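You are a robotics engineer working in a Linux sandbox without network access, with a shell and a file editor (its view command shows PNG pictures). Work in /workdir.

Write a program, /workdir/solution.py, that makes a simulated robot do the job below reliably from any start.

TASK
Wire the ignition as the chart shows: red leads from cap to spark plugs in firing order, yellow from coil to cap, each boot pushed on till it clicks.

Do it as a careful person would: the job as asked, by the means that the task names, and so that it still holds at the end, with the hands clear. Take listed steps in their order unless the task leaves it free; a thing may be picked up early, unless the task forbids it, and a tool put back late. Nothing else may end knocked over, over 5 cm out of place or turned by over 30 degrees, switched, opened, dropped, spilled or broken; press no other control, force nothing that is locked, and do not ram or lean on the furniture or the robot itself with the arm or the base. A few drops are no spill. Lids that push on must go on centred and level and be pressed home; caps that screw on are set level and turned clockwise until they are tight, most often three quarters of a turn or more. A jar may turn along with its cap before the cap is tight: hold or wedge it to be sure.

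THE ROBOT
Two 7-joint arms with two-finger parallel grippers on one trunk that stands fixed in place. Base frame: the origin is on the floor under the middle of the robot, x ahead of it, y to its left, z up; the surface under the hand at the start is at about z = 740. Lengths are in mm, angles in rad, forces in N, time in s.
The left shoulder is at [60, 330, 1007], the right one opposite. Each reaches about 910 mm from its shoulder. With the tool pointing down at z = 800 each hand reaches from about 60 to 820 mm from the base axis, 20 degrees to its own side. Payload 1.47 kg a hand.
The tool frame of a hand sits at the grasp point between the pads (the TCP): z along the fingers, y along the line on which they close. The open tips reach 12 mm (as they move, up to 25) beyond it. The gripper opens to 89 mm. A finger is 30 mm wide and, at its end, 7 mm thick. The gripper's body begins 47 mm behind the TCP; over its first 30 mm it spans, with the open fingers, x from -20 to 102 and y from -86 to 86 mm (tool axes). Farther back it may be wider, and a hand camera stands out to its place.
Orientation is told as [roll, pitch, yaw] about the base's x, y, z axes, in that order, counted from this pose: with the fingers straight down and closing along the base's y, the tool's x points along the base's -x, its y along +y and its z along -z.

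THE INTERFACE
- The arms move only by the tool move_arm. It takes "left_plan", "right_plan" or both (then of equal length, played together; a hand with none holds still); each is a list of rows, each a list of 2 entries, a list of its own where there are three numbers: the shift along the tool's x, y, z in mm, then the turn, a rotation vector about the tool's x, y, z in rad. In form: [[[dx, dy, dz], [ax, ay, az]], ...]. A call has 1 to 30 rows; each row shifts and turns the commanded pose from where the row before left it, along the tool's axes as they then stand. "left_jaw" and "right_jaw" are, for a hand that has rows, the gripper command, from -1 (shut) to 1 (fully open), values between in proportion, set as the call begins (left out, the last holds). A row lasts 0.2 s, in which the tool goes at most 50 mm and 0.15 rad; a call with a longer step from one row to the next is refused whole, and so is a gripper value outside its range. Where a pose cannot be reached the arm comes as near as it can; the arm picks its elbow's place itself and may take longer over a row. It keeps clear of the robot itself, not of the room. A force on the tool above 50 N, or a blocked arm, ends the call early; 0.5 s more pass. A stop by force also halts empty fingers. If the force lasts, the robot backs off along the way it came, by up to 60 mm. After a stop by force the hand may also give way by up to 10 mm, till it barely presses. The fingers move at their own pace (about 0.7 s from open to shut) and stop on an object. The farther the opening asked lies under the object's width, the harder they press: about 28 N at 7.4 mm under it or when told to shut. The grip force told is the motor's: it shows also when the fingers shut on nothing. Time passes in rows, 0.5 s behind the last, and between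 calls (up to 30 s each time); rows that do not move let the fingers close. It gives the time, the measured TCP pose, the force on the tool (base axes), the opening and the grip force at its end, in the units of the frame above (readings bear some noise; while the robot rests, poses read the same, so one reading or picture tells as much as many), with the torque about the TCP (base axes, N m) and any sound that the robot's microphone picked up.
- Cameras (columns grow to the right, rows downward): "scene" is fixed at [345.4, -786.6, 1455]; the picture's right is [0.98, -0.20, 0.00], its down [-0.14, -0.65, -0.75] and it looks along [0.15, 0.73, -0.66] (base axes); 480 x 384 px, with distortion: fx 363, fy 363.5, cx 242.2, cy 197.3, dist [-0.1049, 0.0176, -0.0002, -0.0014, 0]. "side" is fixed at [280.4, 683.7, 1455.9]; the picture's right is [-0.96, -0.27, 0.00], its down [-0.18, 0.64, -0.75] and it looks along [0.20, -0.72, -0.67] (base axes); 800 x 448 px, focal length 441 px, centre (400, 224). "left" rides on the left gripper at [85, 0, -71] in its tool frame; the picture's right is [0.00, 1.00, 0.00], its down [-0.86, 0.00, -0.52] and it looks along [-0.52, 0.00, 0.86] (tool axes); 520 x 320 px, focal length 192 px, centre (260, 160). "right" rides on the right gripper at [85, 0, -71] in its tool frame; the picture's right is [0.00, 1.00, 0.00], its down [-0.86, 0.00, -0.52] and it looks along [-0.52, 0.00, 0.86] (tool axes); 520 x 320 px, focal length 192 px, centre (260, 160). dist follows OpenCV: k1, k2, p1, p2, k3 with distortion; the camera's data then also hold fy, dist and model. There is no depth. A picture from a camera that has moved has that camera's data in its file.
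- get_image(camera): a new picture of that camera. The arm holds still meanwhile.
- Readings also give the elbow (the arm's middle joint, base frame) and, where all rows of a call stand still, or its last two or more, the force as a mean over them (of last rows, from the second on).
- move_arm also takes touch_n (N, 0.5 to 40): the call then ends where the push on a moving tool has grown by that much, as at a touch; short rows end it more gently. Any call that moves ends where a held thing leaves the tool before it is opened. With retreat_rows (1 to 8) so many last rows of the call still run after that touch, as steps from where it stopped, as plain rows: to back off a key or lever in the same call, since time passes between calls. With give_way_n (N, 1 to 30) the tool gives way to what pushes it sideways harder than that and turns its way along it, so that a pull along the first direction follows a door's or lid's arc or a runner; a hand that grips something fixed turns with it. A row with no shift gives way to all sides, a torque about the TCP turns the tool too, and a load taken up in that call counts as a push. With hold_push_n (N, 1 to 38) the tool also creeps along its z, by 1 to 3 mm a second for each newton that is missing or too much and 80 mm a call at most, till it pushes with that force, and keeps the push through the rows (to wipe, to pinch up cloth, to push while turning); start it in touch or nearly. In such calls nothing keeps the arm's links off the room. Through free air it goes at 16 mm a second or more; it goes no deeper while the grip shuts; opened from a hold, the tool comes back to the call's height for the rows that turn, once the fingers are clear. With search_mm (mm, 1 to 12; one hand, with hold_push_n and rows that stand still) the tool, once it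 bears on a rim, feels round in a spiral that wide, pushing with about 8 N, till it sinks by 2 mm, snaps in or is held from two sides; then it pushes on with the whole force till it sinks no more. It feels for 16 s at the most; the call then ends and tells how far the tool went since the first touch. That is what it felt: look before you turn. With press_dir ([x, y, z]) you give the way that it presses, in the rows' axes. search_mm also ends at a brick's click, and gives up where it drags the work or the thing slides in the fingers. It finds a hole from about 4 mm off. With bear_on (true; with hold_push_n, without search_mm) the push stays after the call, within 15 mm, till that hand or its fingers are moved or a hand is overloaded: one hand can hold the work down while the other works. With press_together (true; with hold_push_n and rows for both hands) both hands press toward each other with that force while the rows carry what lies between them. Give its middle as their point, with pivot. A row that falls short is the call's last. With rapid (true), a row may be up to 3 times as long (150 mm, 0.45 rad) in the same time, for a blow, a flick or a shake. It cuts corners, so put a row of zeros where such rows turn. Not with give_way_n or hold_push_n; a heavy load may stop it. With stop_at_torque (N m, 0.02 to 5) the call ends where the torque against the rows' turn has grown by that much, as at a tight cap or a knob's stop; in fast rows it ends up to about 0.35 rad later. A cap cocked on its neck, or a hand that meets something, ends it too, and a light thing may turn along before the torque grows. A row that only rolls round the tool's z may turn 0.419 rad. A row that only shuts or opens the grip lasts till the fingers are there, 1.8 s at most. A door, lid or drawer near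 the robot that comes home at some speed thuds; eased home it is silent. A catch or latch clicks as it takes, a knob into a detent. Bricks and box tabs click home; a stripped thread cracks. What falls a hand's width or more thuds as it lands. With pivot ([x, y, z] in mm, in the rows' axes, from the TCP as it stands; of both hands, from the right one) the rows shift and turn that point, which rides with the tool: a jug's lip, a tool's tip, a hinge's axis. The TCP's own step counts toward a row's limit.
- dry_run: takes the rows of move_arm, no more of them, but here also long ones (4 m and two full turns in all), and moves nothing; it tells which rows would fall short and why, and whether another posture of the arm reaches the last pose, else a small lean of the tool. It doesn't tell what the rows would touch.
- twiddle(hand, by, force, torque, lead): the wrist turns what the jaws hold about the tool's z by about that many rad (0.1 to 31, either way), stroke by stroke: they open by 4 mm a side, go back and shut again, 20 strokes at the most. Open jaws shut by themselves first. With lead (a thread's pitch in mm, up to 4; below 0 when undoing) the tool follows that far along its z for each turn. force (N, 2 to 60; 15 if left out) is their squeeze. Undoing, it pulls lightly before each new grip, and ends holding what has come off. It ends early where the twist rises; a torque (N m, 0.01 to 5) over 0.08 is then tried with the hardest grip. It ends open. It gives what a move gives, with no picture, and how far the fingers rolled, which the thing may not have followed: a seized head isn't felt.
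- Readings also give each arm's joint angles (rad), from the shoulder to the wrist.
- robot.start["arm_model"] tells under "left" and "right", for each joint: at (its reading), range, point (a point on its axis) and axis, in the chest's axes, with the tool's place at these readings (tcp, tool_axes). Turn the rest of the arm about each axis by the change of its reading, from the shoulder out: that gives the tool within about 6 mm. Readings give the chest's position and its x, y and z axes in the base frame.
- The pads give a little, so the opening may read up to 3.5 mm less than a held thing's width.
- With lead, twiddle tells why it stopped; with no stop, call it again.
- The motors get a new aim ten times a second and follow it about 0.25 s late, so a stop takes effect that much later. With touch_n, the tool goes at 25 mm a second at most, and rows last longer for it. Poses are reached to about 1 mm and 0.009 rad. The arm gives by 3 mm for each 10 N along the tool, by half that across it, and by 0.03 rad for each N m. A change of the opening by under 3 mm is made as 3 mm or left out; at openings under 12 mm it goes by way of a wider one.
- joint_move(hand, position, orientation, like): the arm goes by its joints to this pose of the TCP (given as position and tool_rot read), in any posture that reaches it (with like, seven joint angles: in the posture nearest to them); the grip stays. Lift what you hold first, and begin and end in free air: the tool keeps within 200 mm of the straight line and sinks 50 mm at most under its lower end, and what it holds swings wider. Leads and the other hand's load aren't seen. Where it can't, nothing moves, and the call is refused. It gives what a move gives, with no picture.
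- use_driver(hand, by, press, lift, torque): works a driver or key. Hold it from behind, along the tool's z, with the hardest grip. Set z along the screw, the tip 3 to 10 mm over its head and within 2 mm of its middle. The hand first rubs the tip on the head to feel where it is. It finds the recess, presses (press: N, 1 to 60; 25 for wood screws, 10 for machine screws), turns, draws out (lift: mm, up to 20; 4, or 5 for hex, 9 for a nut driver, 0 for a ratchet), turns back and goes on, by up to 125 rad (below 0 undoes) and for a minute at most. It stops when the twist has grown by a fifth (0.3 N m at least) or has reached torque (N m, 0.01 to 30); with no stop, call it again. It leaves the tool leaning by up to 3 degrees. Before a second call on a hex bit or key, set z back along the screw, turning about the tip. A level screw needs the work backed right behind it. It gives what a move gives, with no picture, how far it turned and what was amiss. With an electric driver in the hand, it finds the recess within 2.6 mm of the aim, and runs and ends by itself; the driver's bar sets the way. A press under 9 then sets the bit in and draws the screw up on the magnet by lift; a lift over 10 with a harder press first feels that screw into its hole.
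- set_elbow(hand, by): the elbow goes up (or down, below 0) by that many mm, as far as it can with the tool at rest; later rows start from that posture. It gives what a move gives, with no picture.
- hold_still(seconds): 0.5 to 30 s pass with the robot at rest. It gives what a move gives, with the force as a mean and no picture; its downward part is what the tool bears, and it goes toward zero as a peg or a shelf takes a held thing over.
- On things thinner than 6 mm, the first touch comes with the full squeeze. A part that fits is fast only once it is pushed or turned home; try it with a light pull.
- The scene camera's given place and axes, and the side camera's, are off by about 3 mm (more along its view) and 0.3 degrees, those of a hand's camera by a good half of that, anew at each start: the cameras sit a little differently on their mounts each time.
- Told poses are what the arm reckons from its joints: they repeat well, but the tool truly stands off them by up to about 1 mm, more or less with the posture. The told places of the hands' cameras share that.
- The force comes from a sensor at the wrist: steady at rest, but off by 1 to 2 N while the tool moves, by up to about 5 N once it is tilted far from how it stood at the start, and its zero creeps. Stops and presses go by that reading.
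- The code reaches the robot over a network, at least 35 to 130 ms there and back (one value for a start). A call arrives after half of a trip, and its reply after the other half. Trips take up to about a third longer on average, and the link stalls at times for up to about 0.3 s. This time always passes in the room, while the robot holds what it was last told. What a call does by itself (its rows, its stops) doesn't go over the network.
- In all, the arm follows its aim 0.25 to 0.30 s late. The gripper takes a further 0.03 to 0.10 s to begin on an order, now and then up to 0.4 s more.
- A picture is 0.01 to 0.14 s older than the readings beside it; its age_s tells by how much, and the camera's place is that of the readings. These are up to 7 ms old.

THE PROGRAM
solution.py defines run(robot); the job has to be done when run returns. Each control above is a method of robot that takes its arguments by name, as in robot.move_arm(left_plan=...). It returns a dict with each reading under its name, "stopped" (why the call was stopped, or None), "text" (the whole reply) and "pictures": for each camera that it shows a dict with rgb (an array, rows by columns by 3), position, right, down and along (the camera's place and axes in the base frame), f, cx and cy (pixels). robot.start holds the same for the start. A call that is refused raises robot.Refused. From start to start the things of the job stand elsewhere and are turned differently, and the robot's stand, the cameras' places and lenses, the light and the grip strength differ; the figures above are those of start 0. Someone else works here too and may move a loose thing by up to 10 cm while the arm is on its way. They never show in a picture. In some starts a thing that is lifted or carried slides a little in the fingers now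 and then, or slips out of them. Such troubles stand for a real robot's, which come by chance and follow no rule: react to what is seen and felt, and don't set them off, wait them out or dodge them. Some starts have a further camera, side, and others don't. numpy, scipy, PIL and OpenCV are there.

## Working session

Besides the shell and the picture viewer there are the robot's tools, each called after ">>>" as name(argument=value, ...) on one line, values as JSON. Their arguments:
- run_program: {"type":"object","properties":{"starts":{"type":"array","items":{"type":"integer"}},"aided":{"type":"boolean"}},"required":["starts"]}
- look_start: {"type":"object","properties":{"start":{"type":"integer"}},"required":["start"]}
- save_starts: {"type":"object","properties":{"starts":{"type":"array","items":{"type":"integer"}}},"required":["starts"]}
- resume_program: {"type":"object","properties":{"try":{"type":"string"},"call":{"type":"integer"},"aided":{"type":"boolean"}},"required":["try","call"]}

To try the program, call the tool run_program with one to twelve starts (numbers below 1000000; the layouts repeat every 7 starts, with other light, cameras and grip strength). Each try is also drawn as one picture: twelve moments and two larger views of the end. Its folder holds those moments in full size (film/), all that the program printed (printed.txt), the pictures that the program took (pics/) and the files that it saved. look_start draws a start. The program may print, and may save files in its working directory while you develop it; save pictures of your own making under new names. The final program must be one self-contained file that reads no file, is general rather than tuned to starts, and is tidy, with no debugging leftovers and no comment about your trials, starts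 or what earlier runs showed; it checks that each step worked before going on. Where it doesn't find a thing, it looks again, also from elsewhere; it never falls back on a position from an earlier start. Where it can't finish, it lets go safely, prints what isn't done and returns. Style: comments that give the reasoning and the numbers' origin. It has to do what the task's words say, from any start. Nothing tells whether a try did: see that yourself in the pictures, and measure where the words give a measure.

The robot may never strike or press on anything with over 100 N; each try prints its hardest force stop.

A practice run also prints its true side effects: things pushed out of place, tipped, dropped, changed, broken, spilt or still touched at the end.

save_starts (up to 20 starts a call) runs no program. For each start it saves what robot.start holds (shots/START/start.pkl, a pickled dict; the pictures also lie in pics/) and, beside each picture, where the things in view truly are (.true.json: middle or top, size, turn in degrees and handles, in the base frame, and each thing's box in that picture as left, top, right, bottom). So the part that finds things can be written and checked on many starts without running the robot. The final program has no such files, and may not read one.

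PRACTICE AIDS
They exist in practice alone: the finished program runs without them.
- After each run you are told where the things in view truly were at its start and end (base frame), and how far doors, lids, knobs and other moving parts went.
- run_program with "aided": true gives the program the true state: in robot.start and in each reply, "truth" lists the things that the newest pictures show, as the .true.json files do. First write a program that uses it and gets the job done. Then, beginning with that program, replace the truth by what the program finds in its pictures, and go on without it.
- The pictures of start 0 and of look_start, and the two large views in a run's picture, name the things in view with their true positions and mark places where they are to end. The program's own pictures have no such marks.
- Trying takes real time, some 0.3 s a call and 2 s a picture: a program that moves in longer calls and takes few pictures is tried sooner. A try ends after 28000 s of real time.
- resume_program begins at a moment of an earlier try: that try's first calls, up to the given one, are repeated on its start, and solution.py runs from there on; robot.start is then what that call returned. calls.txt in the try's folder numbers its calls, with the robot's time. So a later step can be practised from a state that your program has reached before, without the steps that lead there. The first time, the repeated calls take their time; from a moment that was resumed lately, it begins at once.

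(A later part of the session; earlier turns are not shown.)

```bash
cd /workdir && cat src/e_plan.py
```

```text
# ---------------------------------------------------------------------------------- planning

@dataclass(eq=False)
class Grip:
    spot: np.ndarray        # the point of the lead that comes between the pads
    yaw: float
    lean: float
    boot: Boot = None       # None for a grip on the cable
    slanted: bool = False   # come in along the fingers, not from straight above

    @property
    def pose(self):
        """The fingers' lowest corner (at lean 0, their end) stands at the spot, just off the table.
        On the thin cable it has to be right on the table to get under its middle."""
        a = np.radians(self.lean)
        ahead = TIP_Z * np.sin(a) - TIP_HALF * np.cos(a) * (self.lean > 0)
        height = TIP_Z * np.cos(a) + TIP_HALF * np.sin(a) + (1.5 if self.boot else 0.0)
        return make_pose((*(self.spot - ahead * heading(self.yaw))[:2], TABLE_Z + height), self.yaw, self.lean)

    def above(self, height):
        way = -tool_axes(self.pose)[:, 2] if self.slanted else UP
        return moved(self.pose, way * height / way[2])

    @property
    def opening(self):
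        return OPEN if self.boot else OPEN_FOR_CABLE

    @property
    def lookout(self):
        return looking_at(self.spot, self.yaw, 270.0, 25.0)

    @property
    def route(self):
        return [self.lookout, self.above(100.0 - 50 * self.slanted), self.pose]

    @property
    def footprint(self):
        """Where the open fingers come lower than a boot's top."""
        back = 15.0 if self.lean == 0 else 22.0 + 20 * self.slanted
        half = self.opening / 2 + 6
        places = grid(np.linspace(-back, 15.0 if self.lean == 0 else 10.0, 7), np.linspace(-half, half, 8))
        return self.spot + places[:, :1] * heading(self.yaw) + places[:, 1:] * heading(self.yaw + 90)


class Hook(Grip):
    """No hold at all: the fingers reach in under the terminals, come down behind a cable and rake it out."""

    @property
    def route(self):
        return [moved(self.pose, height * UP - back * heading(self.yaw)) for back, height in ((80, 120), (80, 12), (0, 12), (0, 0))]


# How a boot is held for pushing on: the lean, and how far behind the mouth the fingers' corner is.
# The pads must stay behind the part that takes the terminal. On the cap they must lean enough to
# pass under the next tower; on a plug there is room to lean less.
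WORK_GRIP = {'short': (58.0, 27.5), 'long': (45.0, 36.0)}


def work_grip(boot):
    lean, behind = WORK_GRIP[boot.kind]
    return Grip(boot.mouth - behind * heading(boot.yaw), boot.yaw, lean, boot)


@dataclass(eq=False)
class Berth:
    """Where a boot is to lie until its turn: its middle, and the way its cable leaves it."""
    name: tuple
    place: np.ndarray
    way: float

    def miss(self, point):
        """How far a point is off: the way of the cable, and to either side."""
        return (point - self.place) @ heading(self.way), abs((point - self.place) @ heading(self.way + 90))


class Planner:
    """Knows from one survey what is in the way, where the leads should wait, and how to get them there.

    Finished red leads hang in loops between the cap and the last plug. So the loose ones wait side by
    side in lanes that run through under those loops, with a boot showing on either side. From there a
    short boot goes straight to the cap and hardly stirs the rest. The yellow lead waits aslant to the left.
    """

    # In the panel's frame. The last lane leaves room for the hand's 62 mm half width before the terminals.
    LAST_LANE, SHORT_Y, LONG_Y = -90.0, 100.0, -440.0
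    YELLOW_INNER, YELLOW_OUTER = (-20.0, 165.0, 0.0), (-212.0, 465.0, 0.0)
    # For the free boot of a lead that has its other one on the cap: in its reach, behind the lanes in use.
    FREE_END = {'red': ((-85.0, -375.0, 0.0), 105.0), 'yellow': ((-70.0, 265.0, 0.0), -105.0)}
    BEYOND_COIL = 265.0     # from here on a boot can be gripped however far back it lies

    def __init__(self, scene, leads, panel, sockets):
        """The leads come in the order of their lanes, from front to back."""
        self.leads, self.panel, self.table = leads, panel, scene.table
        self.solid = panel.world(np.vstack([
            grid(*[np.linspace(a, b, int((b - a) / 12) + 2) for a, b in zip(low, high)]) for low, high in panel.solids(sockets)]))
        # Colour that belongs to no loose lead is the loop of a finished one; rubber may be a missed boot.
        spots = grid(np.arange(self.table[0] + 12, scene.far, 4.0), np.arange(self.table[1], self.table[2], 4.0), [TABLE_Z + 5])
        shown = scene.sample(spots)
        loops = spots[(np.maximum(shown['red'], shown['yellow']) > 0.45) | (shown['dark'] > 0.9)]
        for lead in leads:
            loops = loops[cKDTree(self.body(lead)[:, :2]).query(loops[:, :2])[0] > 10]
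        loops = np.vstack([loops, np.full(3, 1e4)])         # a point far off, so that no search is empty
        self.loops = cKDTree(loops[:, :2])
        self.others = {lead: cKDTree(np.vstack([self.body(other) for other in leads if other is not lead] + [loops])[:, :2])
                       for lead in leads}
        self.berths = dict(self.assign_berths())

    @staticmethod
    def body(lead):
        """Points that outline a lead on the table."""
        marks = grid(np.linspace(-0.42, 0.45, 9), [-6.0, 0.0, 6.0])
        return np.vstack([lead.path] + [boot.middle + marks[:, :1] * BOOT_LENGTH[boot.kind] * heading(boot.yaw)
                                        + marks[:, 1:] * heading(boot.yaw + 90) for boot in lead.boots])

    def assign_berths(self):
        panel = self.panel
        first = panel.local(np.array([self.table[0] + 42, panel.origin[1], TABLE_Z]))[0]
        lanes = enumerate(np.linspace(first, self.LAST_LANE, 4))
        for lead in self.leads:
            if lead.anchor is not None:
                place, way = self.FREE_END[lead.colour]
                yield lead.boots[0], Berth((lead.colour, 'free end'), panel.world(place), panel.yaw + way)
                continue
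            if lead.colour == 'red':
                lane, x = next(lanes)
                left, right = panel.world([(x, self.SHORT_Y, 0), (x, self.LONG_Y, 0)])
            else:
                lane, (left, right) = 'yellow', panel.world([self.YELLOW_OUTER, self.YELLOW_INNER])
            for boot in lead.boots:
                is_left = boot.kind == 'short' if lead.colour == 'red' else boot.middle[1] > lead.path[:, 1].mean()
                here, there = (left, right) if is_left else (right, left)
                yield boot, Berth((lane, 'left' if is_left else 'right'), here, float(yaw_of(there - here)))

    def hits_panel(self, poses, margin=5.0):
        for pose in between([poses[0]] + list(poses), 20.0, 10.0):
            local = (self.solid[np.linalg.norm(self.solid - pose[:3], axis=1) < 330] - pose[:3]) @ tool_axes(pose)
            if np.any(np.all((local[:, None] > HAND_BOXES[:, 0] - margin) & (local[:, None] < HAND_BOXES[:, 1] + margin), -1)):
                return True
        return False

    def is_free(self, grip, lead):
        room = self.others[lead].query(grip.footprint[:, :2])[0].min()
        return room > CABLE_RADIUS + 2 and grip.spot[0] > self.table[0] + 5 and not self.hits_panel(grip.route)

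    def is_behind_lanes(self, point):
        return self.panel.local(point)[0] > self.LAST_LANE + 15

    def lies_well(self, lead, boot):
        """Whether a boot is near its berth, off the table's edge, and could be taken for pushing on."""
        inward, across = self.berths[boot].miss(boot.middle)
        return abs(inward) < 40 and across < 50 and boot.middle[0] > self.table[0] + 28 and self.is_free(work_grip(boot), lead)

    def chores(self, tries):
        """The boots that should be moved, each with its lead: lane by lane, but those last that have
        had their share of drags. tries counts the drags by the berths' names."""
        found = []
        for rank, lead in enumerate(self.leads):
            for boot in lead.boots:
                berth, well = self.berths[boot], self.lies_well(lead, boot)
                inward, across = berth.miss(boot.middle)
                if not well or inward > 25 or across > 11:
                    # A boot well off its lane goes before the pull on the other end, which might draw it
                    # under the terminals. A short one is in most danger of that.
                    urge = (across > 25) * (1 + (boot.kind == 'short' and lead.colour == 'red' and self.is_behind_lanes(boot.middle)))
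                    found.append(((tries[berth.name] // (1 if well else 4), rank, -urge, -inward), lead, boot))
        return [chore[1:] for chore in sorted(found, key=lambda chore: chore[0])]

    def holds(self, lead, boot):
        """Grips to move this boot by: each with its distance from the boot along the lead, and the way
        in which the lead runs on from there."""
        def on_boot(held):
            for turn in (0, 180):
                yield Grip(held.middle + 4 * heading(held.yaw), wrap(held.yaw + turn), 0.0, held)
            yield work_grip(held)
            yield Grip(held.middle, wrap(held.yaw + 180), 55.0, held, True)

        for grip in on_boot(boot):
            yield grip, (boot.middle - grip.spot) @ heading(boot.yaw), boot.yaw + 180
        path = lead.path if boot is lead.boots[0] else lead.path[::-1]
        # A lone boot's trace is only sure near that boot.
        for i in range(4, len(path) - 4 if len(lead.boots) == 2 else 20, 2):
            distance, way = BOOT_LENGTH[boot.kind] / 2 + i * Scene.STEP, float(yaw_of(path[i + 2] - path[i - 2]))
            for turn in (0, 180):
                yield Grip(path[i], wrap(way + turn), 0.0), distance, way
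            if self.is_behind_lanes(boot.middle) and self.is_behind_lanes(path[i]) and abs(heading(way) @ self.panel.axes[1]) > 0.7:
                # The fingers' slanting underside meets the cable 11 mm from their corner.
                yield Hook(path[i] + 12 * self.panel.axes[0], self.panel.yaw, 58.0), distance, way
        for other in lead.boots:
            for grip in on_boot(other) if other is not boot else ():
                yield grip, CABLE_LENGTH[lead.colour] + BOOT_LENGTH[boot.kind] / 2 + np.linalg.norm(grip.spot - other.rear), other.yaw

    def drags(self, lead, boot, forced):
        """Ways to bring a boot toward its berth, the best first: (grip, poses).

        A rake is less exact than a grip, so it ranks like one that is 100 mm farther off. Forced moves
        are for a boot that nothing else helps; they may disturb the other leads."""
        for grip, distance, way in sorted(self.holds(lead, boot), key=lambda hold: max(hold[1], 20) + 100 * isinstance(hold[0], Hook)):
            if isinstance(grip, Hook):
                routes, margin = self.rake_routes(grip, lead, forced), 0.0      # a rake feels its way
            else:
                shift, turn = self.shove(grip, boot) if forced else self.lay(grip, distance, way, lead, boot)
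                worth_it = max(np.linalg.norm(shift), abs(turn) * (distance < 100)) > 8 + distance / 20
                routes, margin = drag_routes(grip.pose, shift, turn) if worth_it and self.is_free(grip, lead) else [], 5.0
            for route in routes:
                if not self.hits_panel(grip.route + route + [moved(route[-1], 140 * UP)], margin):
                    yield grip, route
                    break

    def lay(self, grip, distance, way, lead, boot):
        """The shift and turn that take the gripped part to its own place in the lane.

        The cable is stiff and the boots roll, so the lead follows much like a rod. But a long stretch
        that is pushed bows out to either side; the part then only goes sideways."""
        berth = self.berths[boot]
        shift = (berth.place + distance * heading(berth.way) - grip.spot) * [1, 1, 0]
        along = shift @ heading(berth.way)
        if lead.anchor is None and (distance if along < 0 else CABLE_LENGTH[lead.colour] + 50 - distance) > 130:
            shift -= along * heading(berth.way)
        return shift, float(np.clip(wrap(berth.way - way), -100, 100))

    def shove(self, grip, boot):
        """The shift that pushes a boot on along the panel: out from under it, or past a close neighbour."""
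        side = np.sign(heading(boot.yaw) @ self.panel.axes[1])
        way_out = self.panel.local(boot.middle)[1] - (self.BEYOND_COIL if side > 0 else self.LONG_Y)
        length = np.clip(-side * way_out, 0, 180 if self.is_behind_lanes(boot.middle) else 55)
        return np.array([min(self.LAST_LANE - self.panel.local(grip.spot)[0], 0), side * length, 0]) @ self.panel.axes, 0.0

    def rake_routes(self, hook, lead, forced):
        """The stroke out to the last lane, which stops short of other leads unless it is forced."""
        strokes = np.arange(10.0, self.panel.local(hook.spot)[0] - self.LAST_LANE - 8, 4.0)
        room = self.others[lead].query((hook.spot - np.outer(strokes + 12, self.panel.axes[0]))[:, :2])[0]
        strokes = strokes[forced | (np.minimum.accumulate(room) > 22)]
        # The hand's body lies low behind the fingers, where it would press on loops near their boots.
        under_hand = hook.spot + grid(np.arange(-70, 1, 10.0), np.arange(-60, 61, 10.0), [0]) @ self.panel.axes
        if len(strokes) < 4 or self.loops.query(under_hand[:, :2])[0].min() < 8:
            return []
        return [[moved(hook.pose, -strokes[-1] * self.panel.axes[0])]]


def drag_routes(pose, shift, turn):
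    """From a grip up over the other boots (19 mm high) and down again: straight, or round the panel's corner."""
    end = pose + [*shift, turn, 0]
    return [[moved(pose, 6 * UP), pose + [*(corner + 28 * UP), turn / 3, 0], moved(end, 28 * UP), moved(end, 2 * UP)]
            for corner in (shift / 3, shift * ([1, 0, 0] if shift[0] < 0 else [0, 1, 0]))]


def in_lane_order(leads, former, panel):
    """The leads from front to back. While the same ones are loose they keep their former order, lest
    two be sent to one lane. A boot under the terminals counts 30 mm more: its lead is slow to move."""
    def depth(lead):
        ends = panel.local(lead.path[[0, -1]])
        return ends[:, 0].mean() + 30 * np.sum((ends[:, 0] > Planner.LAST_LANE + 15) & (abs(ends[:, 1] + 70) < 200))

    def change(old, new):
        return 1e3 * (old.colour != new.colour) + sum(
            np.sqrt(min(np.linalg.norm(boot.middle - other.middle) for other in old.boots)) for boot in new.boots)

    if leads and len(leads) == len(former) and {lead.anchor for lead in leads} == {lead.anchor for lead in former}:
        return [leads[k] for k in linear_sum_assignment([[change(old, new) for new in leads] for old in former])[1]]
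    return sorted(leads, key=depth)
```

```bash
cd /workdir && cat src/f_job.py src/z_dev.py mk.sh
```

```text
# ---------------------------------------------------------------------------------- the job

def parked(hand):
    """Out of the other hand's way and over nothing."""
    return make_pose((330, 420 * SIDE[hand], 1000), 0, 30)


def other_hand(hand):
    return 'right' if hand == 'left' else 'left'


class Job:
    MAX_ROUNDS = 60         # ten boots and a few drags, with ample room for second tries
    PATIENCE = 20           # drags in a row, after which any lead that can be gripped will do
    STAND_OFF = 70.0        # the carried boot is checked this far before its terminal

    def __init__(self, robot):
        self.hands = Hands(robot)
        self.panel = self.table = None
        self.sockets, self.leads = [], []
        self.free_end = {}              # socket -> where the boot meant for it was last seen
        self.drags = Counter()          # for each berth, since the last boot went on
        self.failures = 0               # in a row; they vary the viewpoint and the choices

    # ------------------------------------------------------------------ looking

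    def find_panel(self):
        """Spots the panel from above, then fits it in two close pictures from each hand."""
        hands = self.hands
        for x, y, lean in ((370, 170, 42), (400, 260, 48), (340, 120, 34), (420, 330, 38)):
            hands.move_both({hand: [make_pose((x, y * side, 1090), 0, lean)] for hand, side in SIDE.items()}, gap=OPEN)
            far = [hands.view(hand) for hand in SIDE]
            guess = spot_panel(far)
            if guess is None:
                continue
            self.table, views = find_table(far), []
            # Before the coil and the cap for the left hand, before the plugs for the right.
            for hand, ys in (('left', (65, -15)), ('right', (-115, -195))):
                hands.move(other_hand(hand), parked(other_hand(hand)))
                pictures = []
                for spot, lean in (((-105, ys[0], 175), 45), ((-90, ys[1], 115), 60)):
                    hands.move(hand, make_pose(guess.world(spot), guess.yaw, lean))
                    pictures.append(hands.picture(hand))
                hands.side_shift[hand] = camera_side_shift(pictures)
                views += [View(picture, hands.side_shift[hand]) for picture in pictures]
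                hands.shift(hand, 110 * UP)
            self.panel = fit_panel(guess, views)
            if self.panel is not None:
                self.panel.origin[2] = TABLE_Z          # it stands on the table; the fit's height was slack only
                self.sockets = self.panel.sockets()
                return
        raise Trouble('the trainer was not found')

    def survey(self):
        """Looks down on the whole table with both hands; after a failure, from somewhere else."""
        x, y = ((355, 170), (375, 260), (340, 130), (385, 210))[self.failures % 4]
        self.hands.move_both({hand: [make_pose((x, y * side, 1090), 0, 22)] for hand, side in SIDE.items()}, gap=OPEN)
        scene = Scene([self.hands.view(hand) for hand in SIDE], self.panel, self.sockets, self.table)
        loose = {colour: sum(s.colour == colour and not s.filled and not s.mate.filled for s in self.sockets) // 2
                 for colour in CABLE_LENGTH}
        former, found = self.leads, scene.find_leads(loose, self.leads)
        self.leads = [lead for lead in found if len(lead.boots) == 2]
        lone = sorted((lead for lead in found if len(lead.boots) == 1), key=lambda lead: lead.cost)

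        # A lead with one end seated shows as a lone boot: the one nearest to where that boot last lay.
        for socket in self.sockets:
            fitting = [lead for lead in lone if (lead.colour, lead.boots[0].kind) == (socket.colour, socket.boot)]
            if socket.mate.filled and not socket.filled and fitting:
                last = self.free_end.get(socket)
                lead = min(fitting, key=lambda lead: lead.cost + (0 if last is None else np.linalg.norm(lead.boots[0].middle - last) / 10))
                lead.anchor, self.free_end[socket] = socket.mate, lead.boots[0].middle
                self.leads.append(lead)
                lone.remove(lead)
        # Any loose lead that is still missing has one end out of sight.
        for colour, count in loose.items():
            missing = count - sum(lead.colour == colour and lead.anchor is None for lead in self.leads)
            self.leads += [lead for lead in lone if lead.colour == colour][:missing]
        self.leads = in_lane_order(self.leads, former, self.panel)
        return Planner(scene, self.leads, self.panel, self.sockets)

    def look_again(self, grip, lead, hand):
        """The grip as a close picture shows it. The lead may have been moved since the survey."""
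        scene = Scene([self.hands.view(hand)], self.panel, self.sockets, self.table)
        if grip.boot is None:
            steps = grid(np.arange(-6, 6.1, 0.5), [-10.0, -5, 0, 5, 10])
            lines = (grip.spot + steps[:, :1] * heading(grip.yaw + 90))[:, None] + heading(grip.yaw + steps[:, 1:]) * np.arange(-16, 17, 4)[:, None]
            cover = scene.sample(lines)[lead.colour].mean(1)
            if cover.max() < 0.7:
                raise Trouble('the cable is no longer where it was')
            across, turn = steps[cover > 0.95 * cover.max()].mean(0)
            return Grip(grip.spot + across * heading(grip.yaw + 90), grip.yaw + turn, grip.lean)
        old = grip.boot
        boot = scene.fit_boot(old.kind, old.middle, old.yaw, reach=8.0)
        if boot.fit < min(0.3, 0.8 * old.fit) or boot.cable[lead.colour] < 0.4 * old.cable[lead.colour]:
            raise Trouble('the boot is no longer where it was')
        along = (grip.spot - old.middle) @ heading(old.yaw)
        return Grip(boot.middle + along * heading(boot.yaw), grip.yaw + wrap(boot.yaw - old.yaw), grip.lean, boot, grip.slanted)

    def mouth_ahead(self, hand, grip):
        """How far ahead of the TCP the held boot's mouth shows, if its axis is still at the grip's height."""
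        view, pose = self.hands.view(hand), self.hands.pose(hand)
        top = TABLE_Z + 2 * BOOT_RADIUS[grip.boot.kind] - grip.pose[2]
        places = grid(np.arange(20, 80, 0.25), np.linspace(-3, 3, 5))
        line = pose[:3] + top * UP + places[:, :1] * heading(pose[3]) + places[:, 1:] * heading(pose[3] + 90)
        brightness = np.minimum(view.at(view.rgb, line)[:, 0], 0.9).reshape(-1, 5).mean(1)
        edge = np.argmax(np.convolve(brightness, [1] * 8 + [-1] * 8, 'valid')) + 7.5
        return 20 + 0.25 * edge

    # ------------------------------------------------------------------ handling

    def take(self, hand, grip, lead):
        """Looks closely, comes down round the lead and shuts the fingers. Gives the grip as made."""
        hands = self.hands
        if not hands.move_both({hand: [grip.lookout], other_hand(hand): [parked(other_hand(hand))]}, gap=OPEN):
            raise Trouble('the arm was stopped on its way')
        grip = self.look_again(grip, lead, hand)
        if not hands.move(hand, grip.route[1], grip.above(24.0), step=30.0, gap=grip.opening):
            raise Trouble('the arm was stopped on its way down')
        hands.move(hand, grip.pose, step=5.0, touch_n=8)
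        if hands.pose(hand)[2] > grip.pose[2] + 2.5:
            hands.move(hand, grip.route[1])
            raise Trouble('a finger landed on something')
        hands.set_gap(hand, 0)
        # The rubber gives: a boot reads 13 to 19 mm, a cable about 5.
        if not (10 < hands.gap(hand) < 21.5 if grip.boot else 2 < hands.gap(hand) < 9):
            hands.set_gap(hand, OPEN)
            hands.move(hand, grip.route[1])
            raise Trouble('the fingers did not shut on the lead alone')
        return grip

    def let_go(self, hand):
        self.hands.set_gap(hand, OPEN)
        self.hands.shift(hand, 140 * UP)

    def drag(self, hand, grip, lead, route):
        self.take(hand, grip, lead)
        arrived = self.hands.move(hand, moved(self.hands.pose(hand), 6 * UP), *route[1:], step=20.0)
        self.let_go(hand)
        if not arrived:
            raise Trouble('the drag was cut short: ' + self.hands.reply['stopped'].__str__())

    def rake(self, hand, hook, route):
        """The fingers feel their way in and down; the next survey tells whether the cable came along."""
        hands = self.hands
        high, low, over, down = hook.route
        if not (hands.move_both({hand: [high], other_hand(hand): [parked(other_hand(hand))]}, gap=OPEN)
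                and hands.move(hand, moved(low, 25 * UP), step=20.0)):
            raise Trouble('the arm was stopped on its way')
        hands.move(hand, low, over, down, step=8.0, touch_n=6)
        height = max(hands.pose(hand)[2] - down[2], 0) + 0.8
        hands.move(hand, moved(route[-1], height * UP), step=8.0, touch_n=12)
        hands.move(hand, moved(route[-1], 20 * UP), moved(route[-1], 140 * UP), step=30.0)

    def carry_route(self, pose, grip, socket, ahead):
        """From the grip at this pose up, round to the socket's line, and down to STAND_OFF before it."""
        rise = socket.tip[2] - TABLE_Z - BOOT_RADIUS[socket.boot] - 0.7
        place = socket.tip - (ahead + self.STAND_OFF) * self.panel.axes[0]
        stand = make_pose((*place[:2], pose[2] + rise), self.panel.yaw, grip.lean)
        high = max(stand[2], TABLE_Z + 130)         # over the loops of the finished leads
        lifted = pose + (stand - pose) * 0.15
        return [moved(lifted, (high - lifted[2]) * UP), moved(stand, (high - stand[2]) * UP), stand]

    def plug(self, hand, grip, lead, socket):
        hands = self.hands
        grip = self.take(hand, grip, lead)
        start = hands.pose(hand)
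        if not hands.shift(hand, 30 * UP, step=12.0):
            raise Trouble('the boot was lost as it was lifted')
        ahead = self.mouth_ahead(hand, grip)
        expected = (grip.boot.mouth - start[:3]) @ heading(start[3])
        route = self.carry_route(start, grip, socket, expected)
        if not hands.move(hand, *route, step=25.0):
            raise Trouble('the boot was lost on the way')
        later = self.mouth_ahead(hand, grip)
        print('   ahead', round(expected, 1), ahead, later, hands.gap(hand))
        if not self.push_on(hand, socket, moved(route[-1], self.STAND_OFF * self.panel.axes[0])):
            hands.move(hand, *route[::-1], moved(start, 30 * UP), step=25.0)
            hands.move(hand, moved(start, 2 * UP), step=6.0, touch_n=6)
            self.let_go(hand)
            raise Trouble(f'the boot did not go on the {socket.name}')
        socket.filled = True
        self.free_end[socket.mate] = next((boot.middle for boot in lead.boots if np.linalg.norm(boot.middle - grip.boot.middle) > 60), None)
        hands.set_gap(hand, OPEN)
        out = moved(hands.pose(hand), -30 * tool_axes(hands.pose(hand))[:, 2])
        hands.move(hand, out, moved(out, 70 * UP - 40 * self.panel.axes[0]), step=25.0)

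    def push_on(self, hand, socket, mouth_at_tip):
        """Pushes the held boot on till it clicks. A first, light push tells the bore from the rim."""
        hands, inward, depth = self.hands, self.panel.axes[0], BOOT_DEPTH[socket.boot]
        for across, up in ((0, 0), (0, 3), (0, -3), (3, 0), (-3, 0), (0, 6), (0, -6)):
            aim = moved(mouth_at_tip, across * self.panel.axes[1] + up * UP)
            if not hands.move(hand, moved(aim, -10 * inward), step=20.0):
                return False
            sounds = len(hands.heard)
            hands.move(hand, moved(aim, (depth + 6) * inward), step=5.0, touch_n=8)
            sunk = (hands.pose(hand) - aim)[:3] @ inward
            print('   sunk', round(sunk, 1), (hands.pose(hand) - aim).round(1), hands.reply[hand + '_wrist_force'], hands.heard[sounds:])
            if sunk > depth / 2:
                for force in (16, 26):      # the catch takes about 14 N
                    if not any('snap' in sound for sound in hands.heard[sounds:]):
                        hands.shift(hand, 14 * inward, step=4.0, touch_n=force)
                        print('   push', (hands.pose(hand) - aim).round(1), hands.reply[hand + '_wrist_force'], hands.heard[sounds:])
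                if any('snap' in sound for sound in hands.heard[sounds:]):
                    return True
            hands.move(hand, moved(aim, -10 * inward), step=8.0)
        return False

    # ------------------------------------------------------------------ choosing

    def hand_for(self, route, first):
        """A hand that reaches all of these poses, or None."""
        return next((hand for hand in (first, other_hand(first)) if self.hands.can_reach(hand, route)), None)

    def try_drag(self, planner, chores, forced=False):
        """Makes the first drag that can be made for one of these boots, if there is one."""
        for lead, boot in chores:
            for grip, route in planner.drags(lead, boot, forced):
                hand = self.hand_for(grip.route + route, 'left' if grip.spot[1] + route[-1][1] > 0 else 'right')
                if hand:
                    print('drag', 'F' * forced, hand, lead.colour, boot.kind, boot.middle[:2].round(), 'by', type(grip).__name__, grip.boot and grip.boot.kind, grip.spot[:2].round(), round(grip.yaw), grip.lean, route[-1].round())
                    self.drags[planner.berths[boot].name] += 1
                    if isinstance(grip, Hook):
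                        self.rake(hand, grip, route)
                    else:
                        self.drag(hand, grip, lead, route)
                    return True
        return False

    def try_plug(self, planner, socket, lead):
        """Takes this lead's boot to the socket, if it can be gripped; of two alike, the one nearer by."""
        for boot in sorted(lead.boots, key=lambda boot: np.linalg.norm(boot.middle - socket.tip)):
            grip = work_grip(boot)
            if boot.kind == socket.boot and planner.is_free(grip, lead):
                route = self.carry_route(grip.pose, grip, socket, 40.0)
                route.append(moved(route[-1], (self.STAND_OFF + 40) * self.panel.axes[0]))
                hand = self.hand_for(grip.route + route, 'right' if socket.boot == 'long' else 'left')
                if hand:
                    print('plug', hand, socket.name, boot.middle.round(), round(boot.yaw))
                    self.plug(hand, grip, lead, socket)
                    self.drags.clear()
                    return True
        return False

    def round(self, socket):
        """One survey and one deed toward filling this socket."""
        planner = self.survey()
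        anchor = socket.mate if socket.mate.filled else None
        # The lead nearest the panel goes first: its loop then hangs behind those that still wait.
        choices = [lead for lead in planner.leads[::-1] if lead.anchor is anchor and lead.colour == socket.colour]
        if not choices:
            raise Trouble(f'the lead for the {socket.name} is not to be seen')
        chores = planner.chores(self.drags)
        loose = [(lead, boot) for lead, boot in chores if lead.anchor is None]
        amiss = [(lead, boot) for lead, boot in loose if not planner.lies_well(lead, boot)]
        if anchor is None and amiss and sum(self.drags.values()) < self.PATIENCE:
            if self.try_drag(planner, loose) or self.try_drag(planner, amiss, forced=True):
                return
        if any(self.try_plug(planner, socket, lead) for lead in choices if anchor or len(lead.boots) == 2):
            return
        own = [(choices[0], boot) for boot in choices[0].boots]
        if not (self.try_drag(planner, own + loose) or self.failures and self.try_drag(planner, own, forced=True)):
            raise Trouble(f'the lead for the {socket.name} cannot be gripped')

    def work(self):
        self.find_panel()
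        for _ in range(self.MAX_ROUNDS):
            socket = next((socket for socket in self.sockets if not socket.filled), None)
            if socket is None:
                return
            try:
                self.round(socket)
                self.failures = 0
            except Trouble as trouble:
                print('Trying again:', trouble)
                self.failures += 1
                if self.failures > 5:
                    raise
                self.clear_hands()
        raise Trouble('too many tries')

    def clear_hands(self):
        for hand in SIDE:
            if self.hands.pose(hand)[2] < TABLE_Z + 160:
                self.let_go(hand)


def run(robot):
    job = Job(robot)
    try:
        job.work()
    except Trouble as trouble:
        print('Giving up:', trouble)
    job.clear_hands()
    job.hands.move_both({hand: [parked(hand)] for hand in SIDE})
    for socket in job.sockets:
        if not socket.filled:
            print('Not done: no boot on the', socket.name)


# ---- development hooks
import builtins, pickle, time
np.set_printoptions(precision=1, suppress=True, linewidth=160)
_log = open('log.txt', 'w'); _n = [0]; _H = [None]
def print(*a):
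    builtins.print('%4.0f' % (_H[0].reply['time_s'] if _H[0] else 0), *a, file=_log, flush=True)
    if str(a[0]).startswith(('Trying', 'Giving', 'Not done', 'All')): builtins.print(*a)
_call = Hands.call
def call(self, **k):
    _H[0] = self; ok = _call(self, **k); r = self.reply
    if (r['stopped'] and 'as much as was asked' not in r['stopped']) or r.get('heard'): print('      stop', r['stopped'], r.get('heard'))
    return ok
Hands.call = call
def picture(self, hand):
    r = self.robot.get_image(camera=hand)
    if r.get('truth'):
        T = [t for t in r['truth'] if 'boot' in t['name']]; p = self.pose(hand)
        if T and self.gap(hand) < 22:
            t = min(T, key=lambda t: np.linalg.norm(t['centre'] - p[:3])); d = t['centre'] - p[:3]
            print('      held', np.array([d @ heading(p[3]), d @ heading(p[3] + 90), d[2]]), 'tilt', t['tilt'])
    return r['pictures'][hand]
Hands.picture = picture
_survey = Job.survey
def survey(self):
    former = self.leads; p = _survey(self); _n[0] += 1
    print('SURVEY', _n[0], ' | '.join(l.colour[0] + '%.0f ' % l.cost + ' '.join('%s(%.0f,%.0f,%.0f)' % (b.kind[0].upper(), *b.middle[:2], b.yaw) for b in l.boots) for l in self.leads))
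    return p
Job.survey = survey
_Scene = Scene.find_leads
def find_leads(self, loose, former=()):
    L = _Scene(self, loose, former)
    xs, ys = np.arange(680, 270, -1.4), np.arange(580, -660, -1.4)
    P = grid(xs, ys, [TABLE_Z + 6]).reshape(len(xs), len(ys), 3)
    w = [(v.sees(P) / np.linalg.norm(P - v.position, axis=-1) ** 30)[..., None] for v in self.views]
    im = sum(v.at(v.rgb, P) * b for v, b in zip(self.views, w)) / (sum(w) + 1e-200); im = np.clip(im[..., ::-1] * 160, 0, 255).astype('u1').copy()
    px = lambda p: (int((580 - p[1]) / 1.4), int((680 - p[0]) / 1.4))
    for i, l in enumerate(L):
        c = [(255, 0, 0), (0, 255, 0), (255, 255, 0), (255, 0, 255), (255, 255, 255), (0, 128, 255), (0, 0, 0)][i % 7]
        for p in l.path[::2]: cv2.circle(im, px(p), 1, c, -1)
        for b in l.boots: cv2.line(im, px(b.rear), px(b.mouth), c, 1); cv2.circle(im, px(b.mouth), 3 + 2 * (b.kind == 'long'), c, 1)
    cv2.putText(im, str(_n[0] + 1), (40, 30), 0, .8, (0, 0, 0), 2); cv2.imwrite('s%02d.jpg' % (_n[0] + 1), im)
    return L
Scene.find_leads = find_leads
_fp = Job.find_panel
def find_panel(self):
    _fp(self); print('panel', self.panel.origin, round(self.panel.yaw, 2), round(self.panel.mark, 1), self.table, self.hands.side_shift)
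Job.find_panel = find_panel
#!/bin/sh
cd /workdir; if [ "$1" = final ]; then cat src/[a-y]_*.py > solution.py; else cat src/[a-z]_*.py > solution.py; fi; python3 -m py_compile solution.py && wc -l solution.py
```

```bash
cd /workdir && cat src/b_panel.py src/c_leads.py
```

```text
# ---------------------------------------------------------------------------------- the panel

@dataclass(eq=False)
class Socket:
    name: str
    tip: np.ndarray         # the terminal's free end
    boot: str               # the kind of boot that belongs on it
    colour: str
    filled: bool = False
    mate: 'Socket' = None   # where the lead's other end belongs


class Panel:
    """The trainer's place. Its own frame has the origin on the table under the tip of the cap's
    middle tower, x along the terminals into the panel, and y to the left. The sizes were measured
    on the trainer; its place, its turn and the turn of the cap come from the pictures."""

    CAP_HEIGHT, TOWER_CIRCLE, TOWER_X, CAP_FACE_X = 85.0, 38.0, 12.0, 37.5
    MIDDLE = np.array([0.0, 0.0, CAP_HEIGHT])
    COIL = np.array([6.0, 130.0, 65.0])
    PLUGS = np.array([[-9.0, -115.0 - 56.0 * k, 64.7] for k in range(4)])   # numbered from the cap
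    BRASS = np.array([2.6, 0.0, 0.8])       # where a brass terminal shows brightest, from its end

    # Boxes (low corner, high corner) round all that is fixed: board, head, plugs, cap, coil.
    SOLIDS = np.array([
        [(88, -336, 0), (105, 188, 150)],
        [(48, -314, 40), (88, -84, 90)],
        *[[tip - (0, 6, 6), tip + (57, 6, 6)] for tip in PLUGS],
        [(36, -56, 30), (88, 56, 140)],
        [(11, -42, 43), (36, 42, 127)],
        [(-1, -7, 78), (36, 7, 92)],
        [(36, 104, 39), (88, 156, 91)],
        [(7, 123, 58), (36, 137, 72)],
    ], float)

    def __init__(self, x, y, yaw, z=TABLE_Z, mark=0.0):
        self.origin = np.array([x, y, z], float)
        self.yaw, self.mark = yaw, mark
        self.axes = np.array([heading(yaw), heading(yaw + 90.0), UP])

    def world(self, local):
        return self.origin + np.asarray(local, float) @ self.axes

    def local(self, points):
        return (points - self.origin) @ self.axes.T

    def towers(self):
        """The outer towers' tips in the panel's frame, clockwise from the marked one."""
        a = np.radians(self.mark - 90.0 * np.arange(4))
        return np.stack([np.full(4, self.TOWER_X), self.TOWER_CIRCLE * np.sin(a),
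                         self.CAP_HEIGHT + self.TOWER_CIRCLE * np.cos(a)], -1)

    def sockets(self):
        """The ten sockets in the order of work. The hand comes from above, so the cap is filled from
        the bottom up; each red lead is finished before the next, and the yellow one last of all."""
        pairs = [[Socket(f'cap tower for plug {number}', self.world(tower), 'short', 'red'),
                  Socket(f'plug {number}', self.world(self.PLUGS[number - 1]), 'long', 'red')]
                 for number, tower in zip(FIRING_ORDER, self.towers())]
        middle = Socket("cap's middle tower", self.world(self.MIDDLE), 'short', 'yellow')
        coil = Socket('coil', self.world(self.COIL), 'short', 'yellow')
        for first, second in pairs + [[middle, coil]]:
            first.mate, second.mate = second, first
        return sum(sorted(pairs + [[middle]], key=lambda group: group[0].tip[2]), []) + [coil]

    def solids(self, sockets):
        """The fixed boxes and those of the seated boots, in the panel's frame."""
        boxes = list(self.SOLIDS)
        for socket in sockets:
            if socket.filled:
                mouth, r = self.local(socket.tip) + [BOOT_DEPTH[socket.boot], 0, 0], BOOT_RADIUS[socket.boot]
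                boxes.append([mouth - [BOOT_LENGTH[socket.boot], r, r], mouth + [0, r, r]])
        return np.array(boxes)

    def plug_score(self, view):
        """How well the plugs' white insulators (10 wide, from 11.5 behind the tip) stand out where they should."""
        axis = self.PLUGS[:, None] + np.outer([15, 21, 27, 33], [1, 0, 0])

        def white(points):
            return view.at(view.white, self.world(points))

        off = view.panel_pixel * 1.2 + 1.0      # probes lie this far to each side of an edge
        sides = sum(white(axis + [0, s * (5 - off), 0]) - white(axis + [0, s * (5 + off), 0]) for s in (1, -1))
        ends = white(self.PLUGS + [11.5 + off, 0, 0]) - white(self.PLUGS + [11.5 - off, 0, 0])
        return float(np.sum((sides.mean(1) / 2 + ends / 2) * view.sees(self.world(self.PLUGS))))

    def body_score(self, view):
        """How well the dark cap (108 wide) and coil (50 wide) stand out along their flanks."""
        flanks = np.array([[x, y + side * half, z] for y, z, half in ((0, self.CAP_HEIGHT, 54), (*self.COIL[1:], 25))
                           for x in (48, 60) for side in (1, -1)], float)
        out = np.outer([4, -4] * 4, [0, 1, 0])
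        return float(np.mean(view.at(view.white, self.world(flanks + out)) - view.at(view.white, self.world(flanks - out))))

    def brass_score(self, view, tips):
        spots = self.world(np.asarray(tips) + self.BRASS)
        return float(np.sum(view.at(view.brass, spots) * view.sees(spots)))

    def score(self, view, with_towers=False):
        tips = [self.MIDDLE, self.COIL] + list(self.towers() if with_towers else [])
        return self.plug_score(view) + 4 * self.body_score(view) + self.brass_score(view, tips)


def add_panel_maps(view):
    """Maps of what marks the panel: white porcelain, and brass spots about 6 mm wide."""
    red, green, blue = cv2.split(view.rgb)
    view.white = blur(np.minimum(red, blue), 0.7)
    yellow = green - blue + 0.3 * green
    view.panel_pixel = (view.position[2] - TABLE_Z - Panel.CAP_HEIGHT) / view.f     # mm
    size = 2.5 / view.panel_pixel
    view.brass = 4.0 * (blur(yellow, 0.7 * size) - blur(yellow, 1.8 * size))


def spot_panel(views):
    """A first guess of the panel from afar, or None. The cap is the largest dark red thing."""
    for view in views:
        add_panel_maps(view)
    guesses = []
    for view in views:
        red, green, _ = cv2.split(blur(view.rgb, 1.0))
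        capish = blur(((red > 1.35 * green) & (red < 1.0)).astype(np.float32), 10.0)
        ray = view.ray(*cv2.minMaxLoc(capish)[3])
        cap = view.position + ray * (TABLE_Z + Panel.CAP_HEIGHT - view.position[2]) / ray[2]
        guesses += [Panel(*(cap + dx * heading(yaw) + dy * heading(yaw + 90))[:2], yaw)
                    for yaw, dx, dy in grid(np.arange(-30, 31, 2), np.arange(-60, -35, 6), np.arange(-24, 25, 4))]
    scores = [sum(panel.score(view) for view in views) for panel in guesses]
    # Each plug and brass tip in its place adds about a half to a view's score.
    return guesses[np.argmax(scores)] if max(scores) > 2.0 * len(views) else None


def fit_panel(guess, views):
    """The panel that best explains close pictures of it, or None if it does not show in them."""
    for view in views:
        add_panel_maps(view)

    def cost(p, with_towers=False):
        return -sum(Panel(*p).score(view, with_towers) for view in views)

    def descend(p, with_towers):
        simplex = np.vstack([p, p + np.diag([2, 2, 1, 2, 4][:len(p)])])
        return minimize(cost, p, (with_towers,), 'Nelder-Mead', options={'initial_simplex': simplex, 'xatol': 0.03})

    starts = grid(guess.origin[0] + np.arange(-12, 13, 4), guess.origin[1] + np.arange(-6, 7, 3),
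                  guess.yaw + np.arange(-4.5, 5, 1.5), [TABLE_Z])
    place = min((descend(p, False) for p in sorted(starts, key=cost)[:4]), key=lambda fit: fit.fun).x
    # The towers repeat every quarter turn; which one bears the mark is settled afterwards.
    turned = min((np.append(place, turn) for turn in range(0, 90, 3)), key=lambda p: cost(p, True))
    descent = descend(turned, True).x
    panel = Panel(*descent)

    # The mark is a white ring of 11 mm radius on the cap's face, round the foot of one tower.
    a = np.radians(np.arange(0, 360, 10))
    ring = np.stack([np.full(len(a), Panel.CAP_FACE_X - Panel.TOWER_X), 11 * np.sin(a), 11 * np.cos(a)], -1)
    rings = panel.world(panel.towers()[:, None] + ring)
    whiteness = sum(np.median(view.at(view.white, rings), axis=1) for view in views)
    panel.mark -= 90.0 * np.argmax(whiteness)
    clear_mark = whiteness.max() > 1.4 * np.sort(whiteness)[-2]
    return panel if clear_mark and -cost(descent, True) > 4.0 * len(views) else None


# ---------------------------------------------------------------------------------- the leads

@dataclass(eq=False)
class Boot:
    kind: str
    middle: np.ndarray      # of its axis
    yaw: float              # the way its mouth points
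    fit: float              # how well its outline shows, about 0.5 when it lies in the open
    cable: dict             # how much of each colour comes out of its cone, 0 to 1

    @property
    def mouth(self):
        return self.middle + heading(self.yaw) * BOOT_LENGTH[self.kind] / 2

    @property
    def rear(self):
        return 2 * self.middle - self.mouth

    def covers(self, points, margin=2.0):
        offset = points - self.middle
        return ((abs(offset @ heading(self.yaw)) < BOOT_LENGTH[self.kind] / 2 + margin)
                & (abs(offset @ heading(self.yaw + 90)) < BOOT_RADIUS[self.kind] + margin))


@dataclass(eq=False)
class Lead:
    colour: str
    boots: list             # two, or one where the other is hidden or seated
    path: np.ndarray        # points along the cable, from the first boot on
    cost: float             # how poorly the pictures bear it out
    anchor: Socket = None   # where its other boot is seated


def find_table(views):
    """The table's front, right and left edge: where its colour ends, going out from the middle."""
    xs, ys = np.arange(200, 540, 2.0), np.arange(-800, 800, 2.0)
    points = grid(xs, ys, [TABLE_Z]).reshape(len(xs), len(ys), 3)
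    plain = np.zeros(points.shape[:2], bool)
    for view in views:
        red, green, blue = np.moveaxis(view.at(view.rgb, points), -1, 0)
        plain |= view.sees(points) & (green > 0.6) & (abs(red - green) < 0.15 * green) & (abs(blue - green) < 0.15 * green)

    def reach(share, start, way):
        while 0 <= start + 8 * way < len(share) and share[start + way:start + 8 * way:way].max() > 0.3:
            start += way
        return start

    front = reach(plain[:, abs(ys) < 500].mean(1), len(xs) - 1, -1)
    across = plain[front:].mean(0)
    # The sides have a wooden trim, which is kept out.
    return xs[front], ys[reach(across, len(ys) // 2, -1)] + 24, ys[reach(across, len(ys) // 2, 1)] - 24


class Scene:
    """What one or two pictures show of the table, with the panel and its seated boots masked out."""

    STEP = 8.0              # of a cable's trace

    def __init__(self, views, panel, sockets, table):
        self.views, self.table = views, table
        self.far = panel.world([Panel.SOLIDS[0, 0, 0], 0, 0])[0] + 120.0
        corners = np.array(list(itertools.product((0, 1), repeat=3)))
        for view in views:
            red, green, blue = cv2.split(blur(view.rgb, 0.5))
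            rows, columns = np.indices(red.shape)
            seen = view.shows(columns, rows).astype(np.float32)
            for low, high in panel.solids(sockets):
                points = panel.world(low + corners * (high - low))
                if np.all((points - view.position) @ view.axes[2] > 10):
                    outline = cv2.convexHull(np.stack(view.project(points), -1).astype(np.float32))
                    cv2.fillConvexPoly(seen, np.round(outline).astype(np.int32), 0.0)
            # Colour ratios hold in shadow too. They are 0.5 on a cable; blur thins them to 0.26.
            reddish = (red - green - 0.35 * np.maximum(green - blue, 0)) / (red + green + 0.1)
            yellowish = (green - blue) / (green + blue + 0.1)
            view.maps = cv2.merge([np.clip(reddish / 0.26, 0, 1), np.clip(yellowish / 0.26, 0, 1),
                                   np.minimum(red, 0.9), seen])

    def on_table(self, points):
        front, right, left = self.table
        return (points[..., 0] > front - 2) & (points[..., 1] > right) & (points[..., 1] < left)

    def sample(self, points):
        """How red, yellow and dark the points are (0 to 1), and whether any picture shows them."""
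        values = np.array([view.at(view.maps, points) for view in self.views])
        weights = (values[..., 3] > 0.99) * self.on_table(points)
        seen = weights.any(0)
        mean = (values * weights[..., None]).sum(0) / np.maximum(weights.sum(0), 1)[..., None]
        # Rubber has 0.3 of the table's brightness, the deepest shadow under the panel 0.55.
        dark = np.clip((0.68 - mean[..., 2]) / 0.3, 0, 1) * seen
        return {'red': mean[..., 0], 'yellow': mean[..., 1], 'dark': dark, 'seen': seen}

    def outline_fit(self, kind, middles, yaws):
        """For many poses of a boot: the mean step in brightness across its outline."""
        half, r = BOOT_LENGTH[kind] / 2, BOOT_RADIUS[kind]
        flank = np.linspace(CONE + 1 - half, half - 3, 6)
        # Along, across, share of the round end's bulge in a slanted view, normal (2), weight.
        marks = np.array([(s, side * r, 0, 0, side, 0.5 / 12) for s in flank for side in (1, -1)]
                         + [(half, t * r, np.sqrt(1 - t * t), 1, 0, 0.25 / 3) for t in (-0.6, 0, 0.6)]
                         + [(CONE / 2 - half, side * 7, -0.5, -0.5, side * 0.87, 0.06) for side in (1, -1)]
                         + [(-half, 0, -0.4, -1, 0, 0.13)])
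        axis = heading(yaws)[:, None]
        total, count = 0.0, 0.0
        for view in self.views:
            sight = (middles - view.position)[:, None]
            off = 1.3 * np.linalg.norm(sight, axis=-1, keepdims=True) / view.f + 0.5
            slant = np.abs(np.sum(axis * unit(sight), -1, keepdims=True))
            across = unit(np.cross(sight, axis))
            along = marks[:, :1] + marks[:, 2:3] * r * slant / np.sqrt(1.01 - slant ** 2)
            edge = middles[:, None] + along * axis + marks[:, 1:2] * across
            normal = marks[:, 3:4] * axis + marks[:, 4:5] * across
            inner, outer = view.at(view.maps, edge - off * normal), view.at(view.maps, edge + off * normal)
            step = outer[..., 2] - inner[..., 2] - np.maximum(inner[..., 2] - 0.55, 0)
            # Near things count for more; a hidden part of the outline counts as a faint one.
            weight = (np.minimum(inner[..., 3], outer[..., 3]) > 0.99) / off[..., 0] ** 2
            total, count = total + weight * step, count + weight
        return ((total + 1e-4 * 0.15) / (count + 1e-4)) @ marks[:, 5]

    def fit_boot(self, kind, middle, yaw, reach=14.0):
        """The boot that fits best near this pose, by searches on ever finer grids."""
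        middle = np.array([middle[0], middle[1], TABLE_Z + BOOT_RADIUS[kind]])
        for along, across, turn in ((reach, 6.0, 12.0), (3.0, 2.0, 4.5), (1.0, 0.7, 1.5)):
            steps = grid(np.linspace(-along, along, 11), np.linspace(-across, across, 5), np.linspace(-turn, turn, 5))
            middles = middle + steps[:, :1] * heading(yaw) + steps[:, 1:2] * heading(yaw + 90)
            fits = self.outline_fit(kind, middles, yaw + steps[:, 2])
            best = np.argmax(fits)
            middle, yaw = middles[best], wrap(yaw + steps[best, 2])
        stub = middle - heading(yaw + np.array([-5.0, 0, 5]))[:, None] * (BOOT_LENGTH[kind] / 2 + np.array([[6], [10], [14]]))
        shown = self.sample(stub - 2 * UP)
        cable = {colour: float(np.where(shown['seen'], shown[colour], 0.3).mean(1).max()) for colour in CABLE_LENGTH}
        return Boot(kind, middle, float(yaw), float(fits[best]), cable)

    def boot_candidates(self):
        """For each dark patch of a boot's size, its fits as either kind and either way round."""
        xs, ys = np.arange(self.table[0] - 10, self.far, 2.0), np.arange(self.table[1], self.table[2], 2.0)
        dark = self.sample(grid(xs, ys, [TABLE_Z + 9.0]))['dark'].reshape(len(xs), len(ys)).astype(np.float32)
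        offsets = grid(np.arange(-26, 27, 2.0), np.arange(-26, 27, 2.0), [0.0]).reshape(27, 27, 3)
        yaws, responses = np.arange(0, 180, 10.0), []
        for yaw in yaws:
            along, across = abs(offsets @ heading(yaw)), abs(offsets @ heading(yaw + 90))
            core, flanks = (along < 18) & (across < 7), (along < 18) & (across > 11) & (across < 17)
            responses.append(cv2.filter2D(dark, -1, (core / core.sum() - 0.6 * flanks / flanks.sum()).astype(np.float32)))
        strength = np.max(responses, axis=0)
        found = []
        while strength.max() > 0.3 and len(found) < 20:
            i, j = np.unravel_index(np.argmax(strength), strength.shape)
            yaw = yaws[np.argmax([response[i, j] for response in responses])]
            fits = [self.fit_boot(kind, (xs[i], ys[j]), yaw + turn) for kind in BOOT_LENGTH for turn in (0, 180)]
            best = max(fits, key=lambda boot: boot.fit)
            cv2.circle(strength, (int(j), int(i)), 4, 0.0, -1)
            ends = [(int((p[1] - ys[0]) / 2), int((p[0] - xs[0]) / 2)) for p in (best.rear, best.mouth)]
            cv2.line(strength, *ends, 0.0, 11)
            found.append(sorted(fits, key=lambda boot: -boot.fit))
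        distinct = []
        for fits in sorted(found, key=lambda fits: -fits[0].fit):
            if fits[0].fit > 0.2 and not any(other[0].covers(fits[0].middle) for other in distinct):
                distinct.append(fits)
        return distinct

    def trace(self, boot, colour):
        """Beam search along the cable. Gives, step by step, the places, yaws, costs and parents."""
        turns = np.array([-24.0, -14, -7, -2.5, 0, 2.5, 7, 14, 24])
        other = 'yellow' if colour == 'red' else 'red'
        start = grid([-2.0, 0, 2], [-10.0, 0, 10])
        place = boot.rear + start[:, :1] * heading(boot.yaw + 90)
        place[:, 2] = TABLE_Z + 5.0
        beams = [(place, boot.yaw + 180 + start[:, 1], np.zeros(len(start)), None)]
        for _ in range(int(CABLE_LENGTH[colour] / self.STEP) + 6):
            place, yaw, cost, _ = beams[-1]
            parent = np.repeat(np.arange(len(yaw)), len(turns))
            turn = np.tile(turns, len(yaw))
            yaw = yaw[parent] + turn
            place = place[parent] + self.STEP * heading(yaw)
            shown = self.sample(place)
            # Where something may lie over the cable, its absence costs less.
            covered = np.where(shown['seen'], np.maximum(shown[other], shown['dark']), 1.0)
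            cost = cost[parent] + (1 - shown[colour]) * (1.5 - 1.15 * covered) + (turn / 22.0) ** 2
            order = np.argsort(cost)
            cells = np.round(np.column_stack([place[order, :2] / 2.5, yaw[order] / 7.0])).astype(np.int64)
            _, first = np.unique(cells @ [1 << 40, 1 << 20, 1], return_index=True)
            keep = order[np.sort(first)[:300]]
            beams.append((place[keep], yaw[keep], cost[keep], parent[keep]))
        return beams

    @staticmethod
    def path_of(beams, step, index):
        path = []
        for place, _, _, parent in beams[step::-1]:
            path.append(place[index])
            index = None if parent is None else parent[index]
        return np.array(path[::-1])

    def join(self, beams, boot, colour):
        """The cost and path of the best trace that runs into this boot's cone at the cable's length."""
        best = (np.inf, 0, 0)
        for step in range(len(beams) - 14, len(beams)):
            place, yaw, cost, _ = beams[step]
            left = boot.rear - place
            along, across = left @ heading(boot.yaw), left @ heading(boot.yaw + 90)
            length = step * self.STEP + along
            total = (cost + (across / 4) ** 2 + (wrap(yaw - boot.yaw) / 25) ** 2 + (along / 10) ** 2
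                     + ((length - CABLE_LENGTH[colour]) / 12) ** 2)
            best = min(best, (total.min(), step, np.argmin(total)))
        return best[0], self.path_of(beams, *best[1:])

    def find_leads(self, loose, former=()):
        """Pairs the boots into at most loose[colour] whole leads; other boots come with a tail only.

        Crossings are settled by the cable's stiffness and known length, and by the pairs that the
        former survey found."""
        patches = self.boot_candidates()
        ends = []                                           # (patch, boot, colour, doubt, beams)
        for k, fits in enumerate(patches):
            for boot, colour in itertools.product(fits, CABLE_LENGTH):
                doubt = 30 * (fits[0].fit - boot.fit) + 30 * max(0.35 - boot.fit, 0) + 4 * (1 - boot.cable[colour])
                if boot.cable[colour] > 0.25 and doubt < 8 and (colour == 'red' or boot.kind == 'short'):
                    ends.append((k, boot, colour, doubt, self.trace(boot, colour)))

        pairs = []
        for (k, a, colour, doubt_a, beams), (n, b, colour_b, doubt_b, _) in itertools.permutations(ends, 2):
            if k != n and colour == colour_b and (colour == 'yellow' or a.kind != b.kind):
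                cost, path = self.join(beams, b, colour)
                known = any(len(lead.boots) == 2 and all(min(np.linalg.norm(boot.middle - old.middle) for old in lead.boots) < 20
                                                         for boot in (a, b)) for lead in former)
                cost += doubt_a + doubt_b - 8 * known
                if cost < 35:
                    pairs.append(({k, n}, Lead(colour, [a, b], path, cost)))
        pairs = sorted(pairs, key=lambda pair: pair[1].cost)[:40]

        def best_set(first, used, counts):
            best = (0.0, [])
            for i, (pair, lead) in enumerate(pairs[first:], first):
                if counts[lead.colour] > 0 and not pair & used:
                    cost, rest = best_set(i + 1, used | pair, {**counts, lead.colour: counts[lead.colour] - 1})
                    best = min(best, (cost + lead.cost - 35, [i] + rest))
            return best

        chosen = best_set(0, set(), loose)[1]
        leads, used = [pairs[i][1] for i in chosen], set().union(*(pairs[i][0] for i in chosen))
        for k, boot, colour, doubt, beams in sorted(ends, key=lambda end: end[3]):
            step = int(CABLE_LENGTH[colour] / self.STEP)
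            if k not in used and doubt < 4 and boot.cable[colour] > 0.5:
                used.add(k)
                leads.append(Lead(colour, [boot], self.path_of(beams, step, 0), doubt + beams[step][2][0]))
        return leads
```

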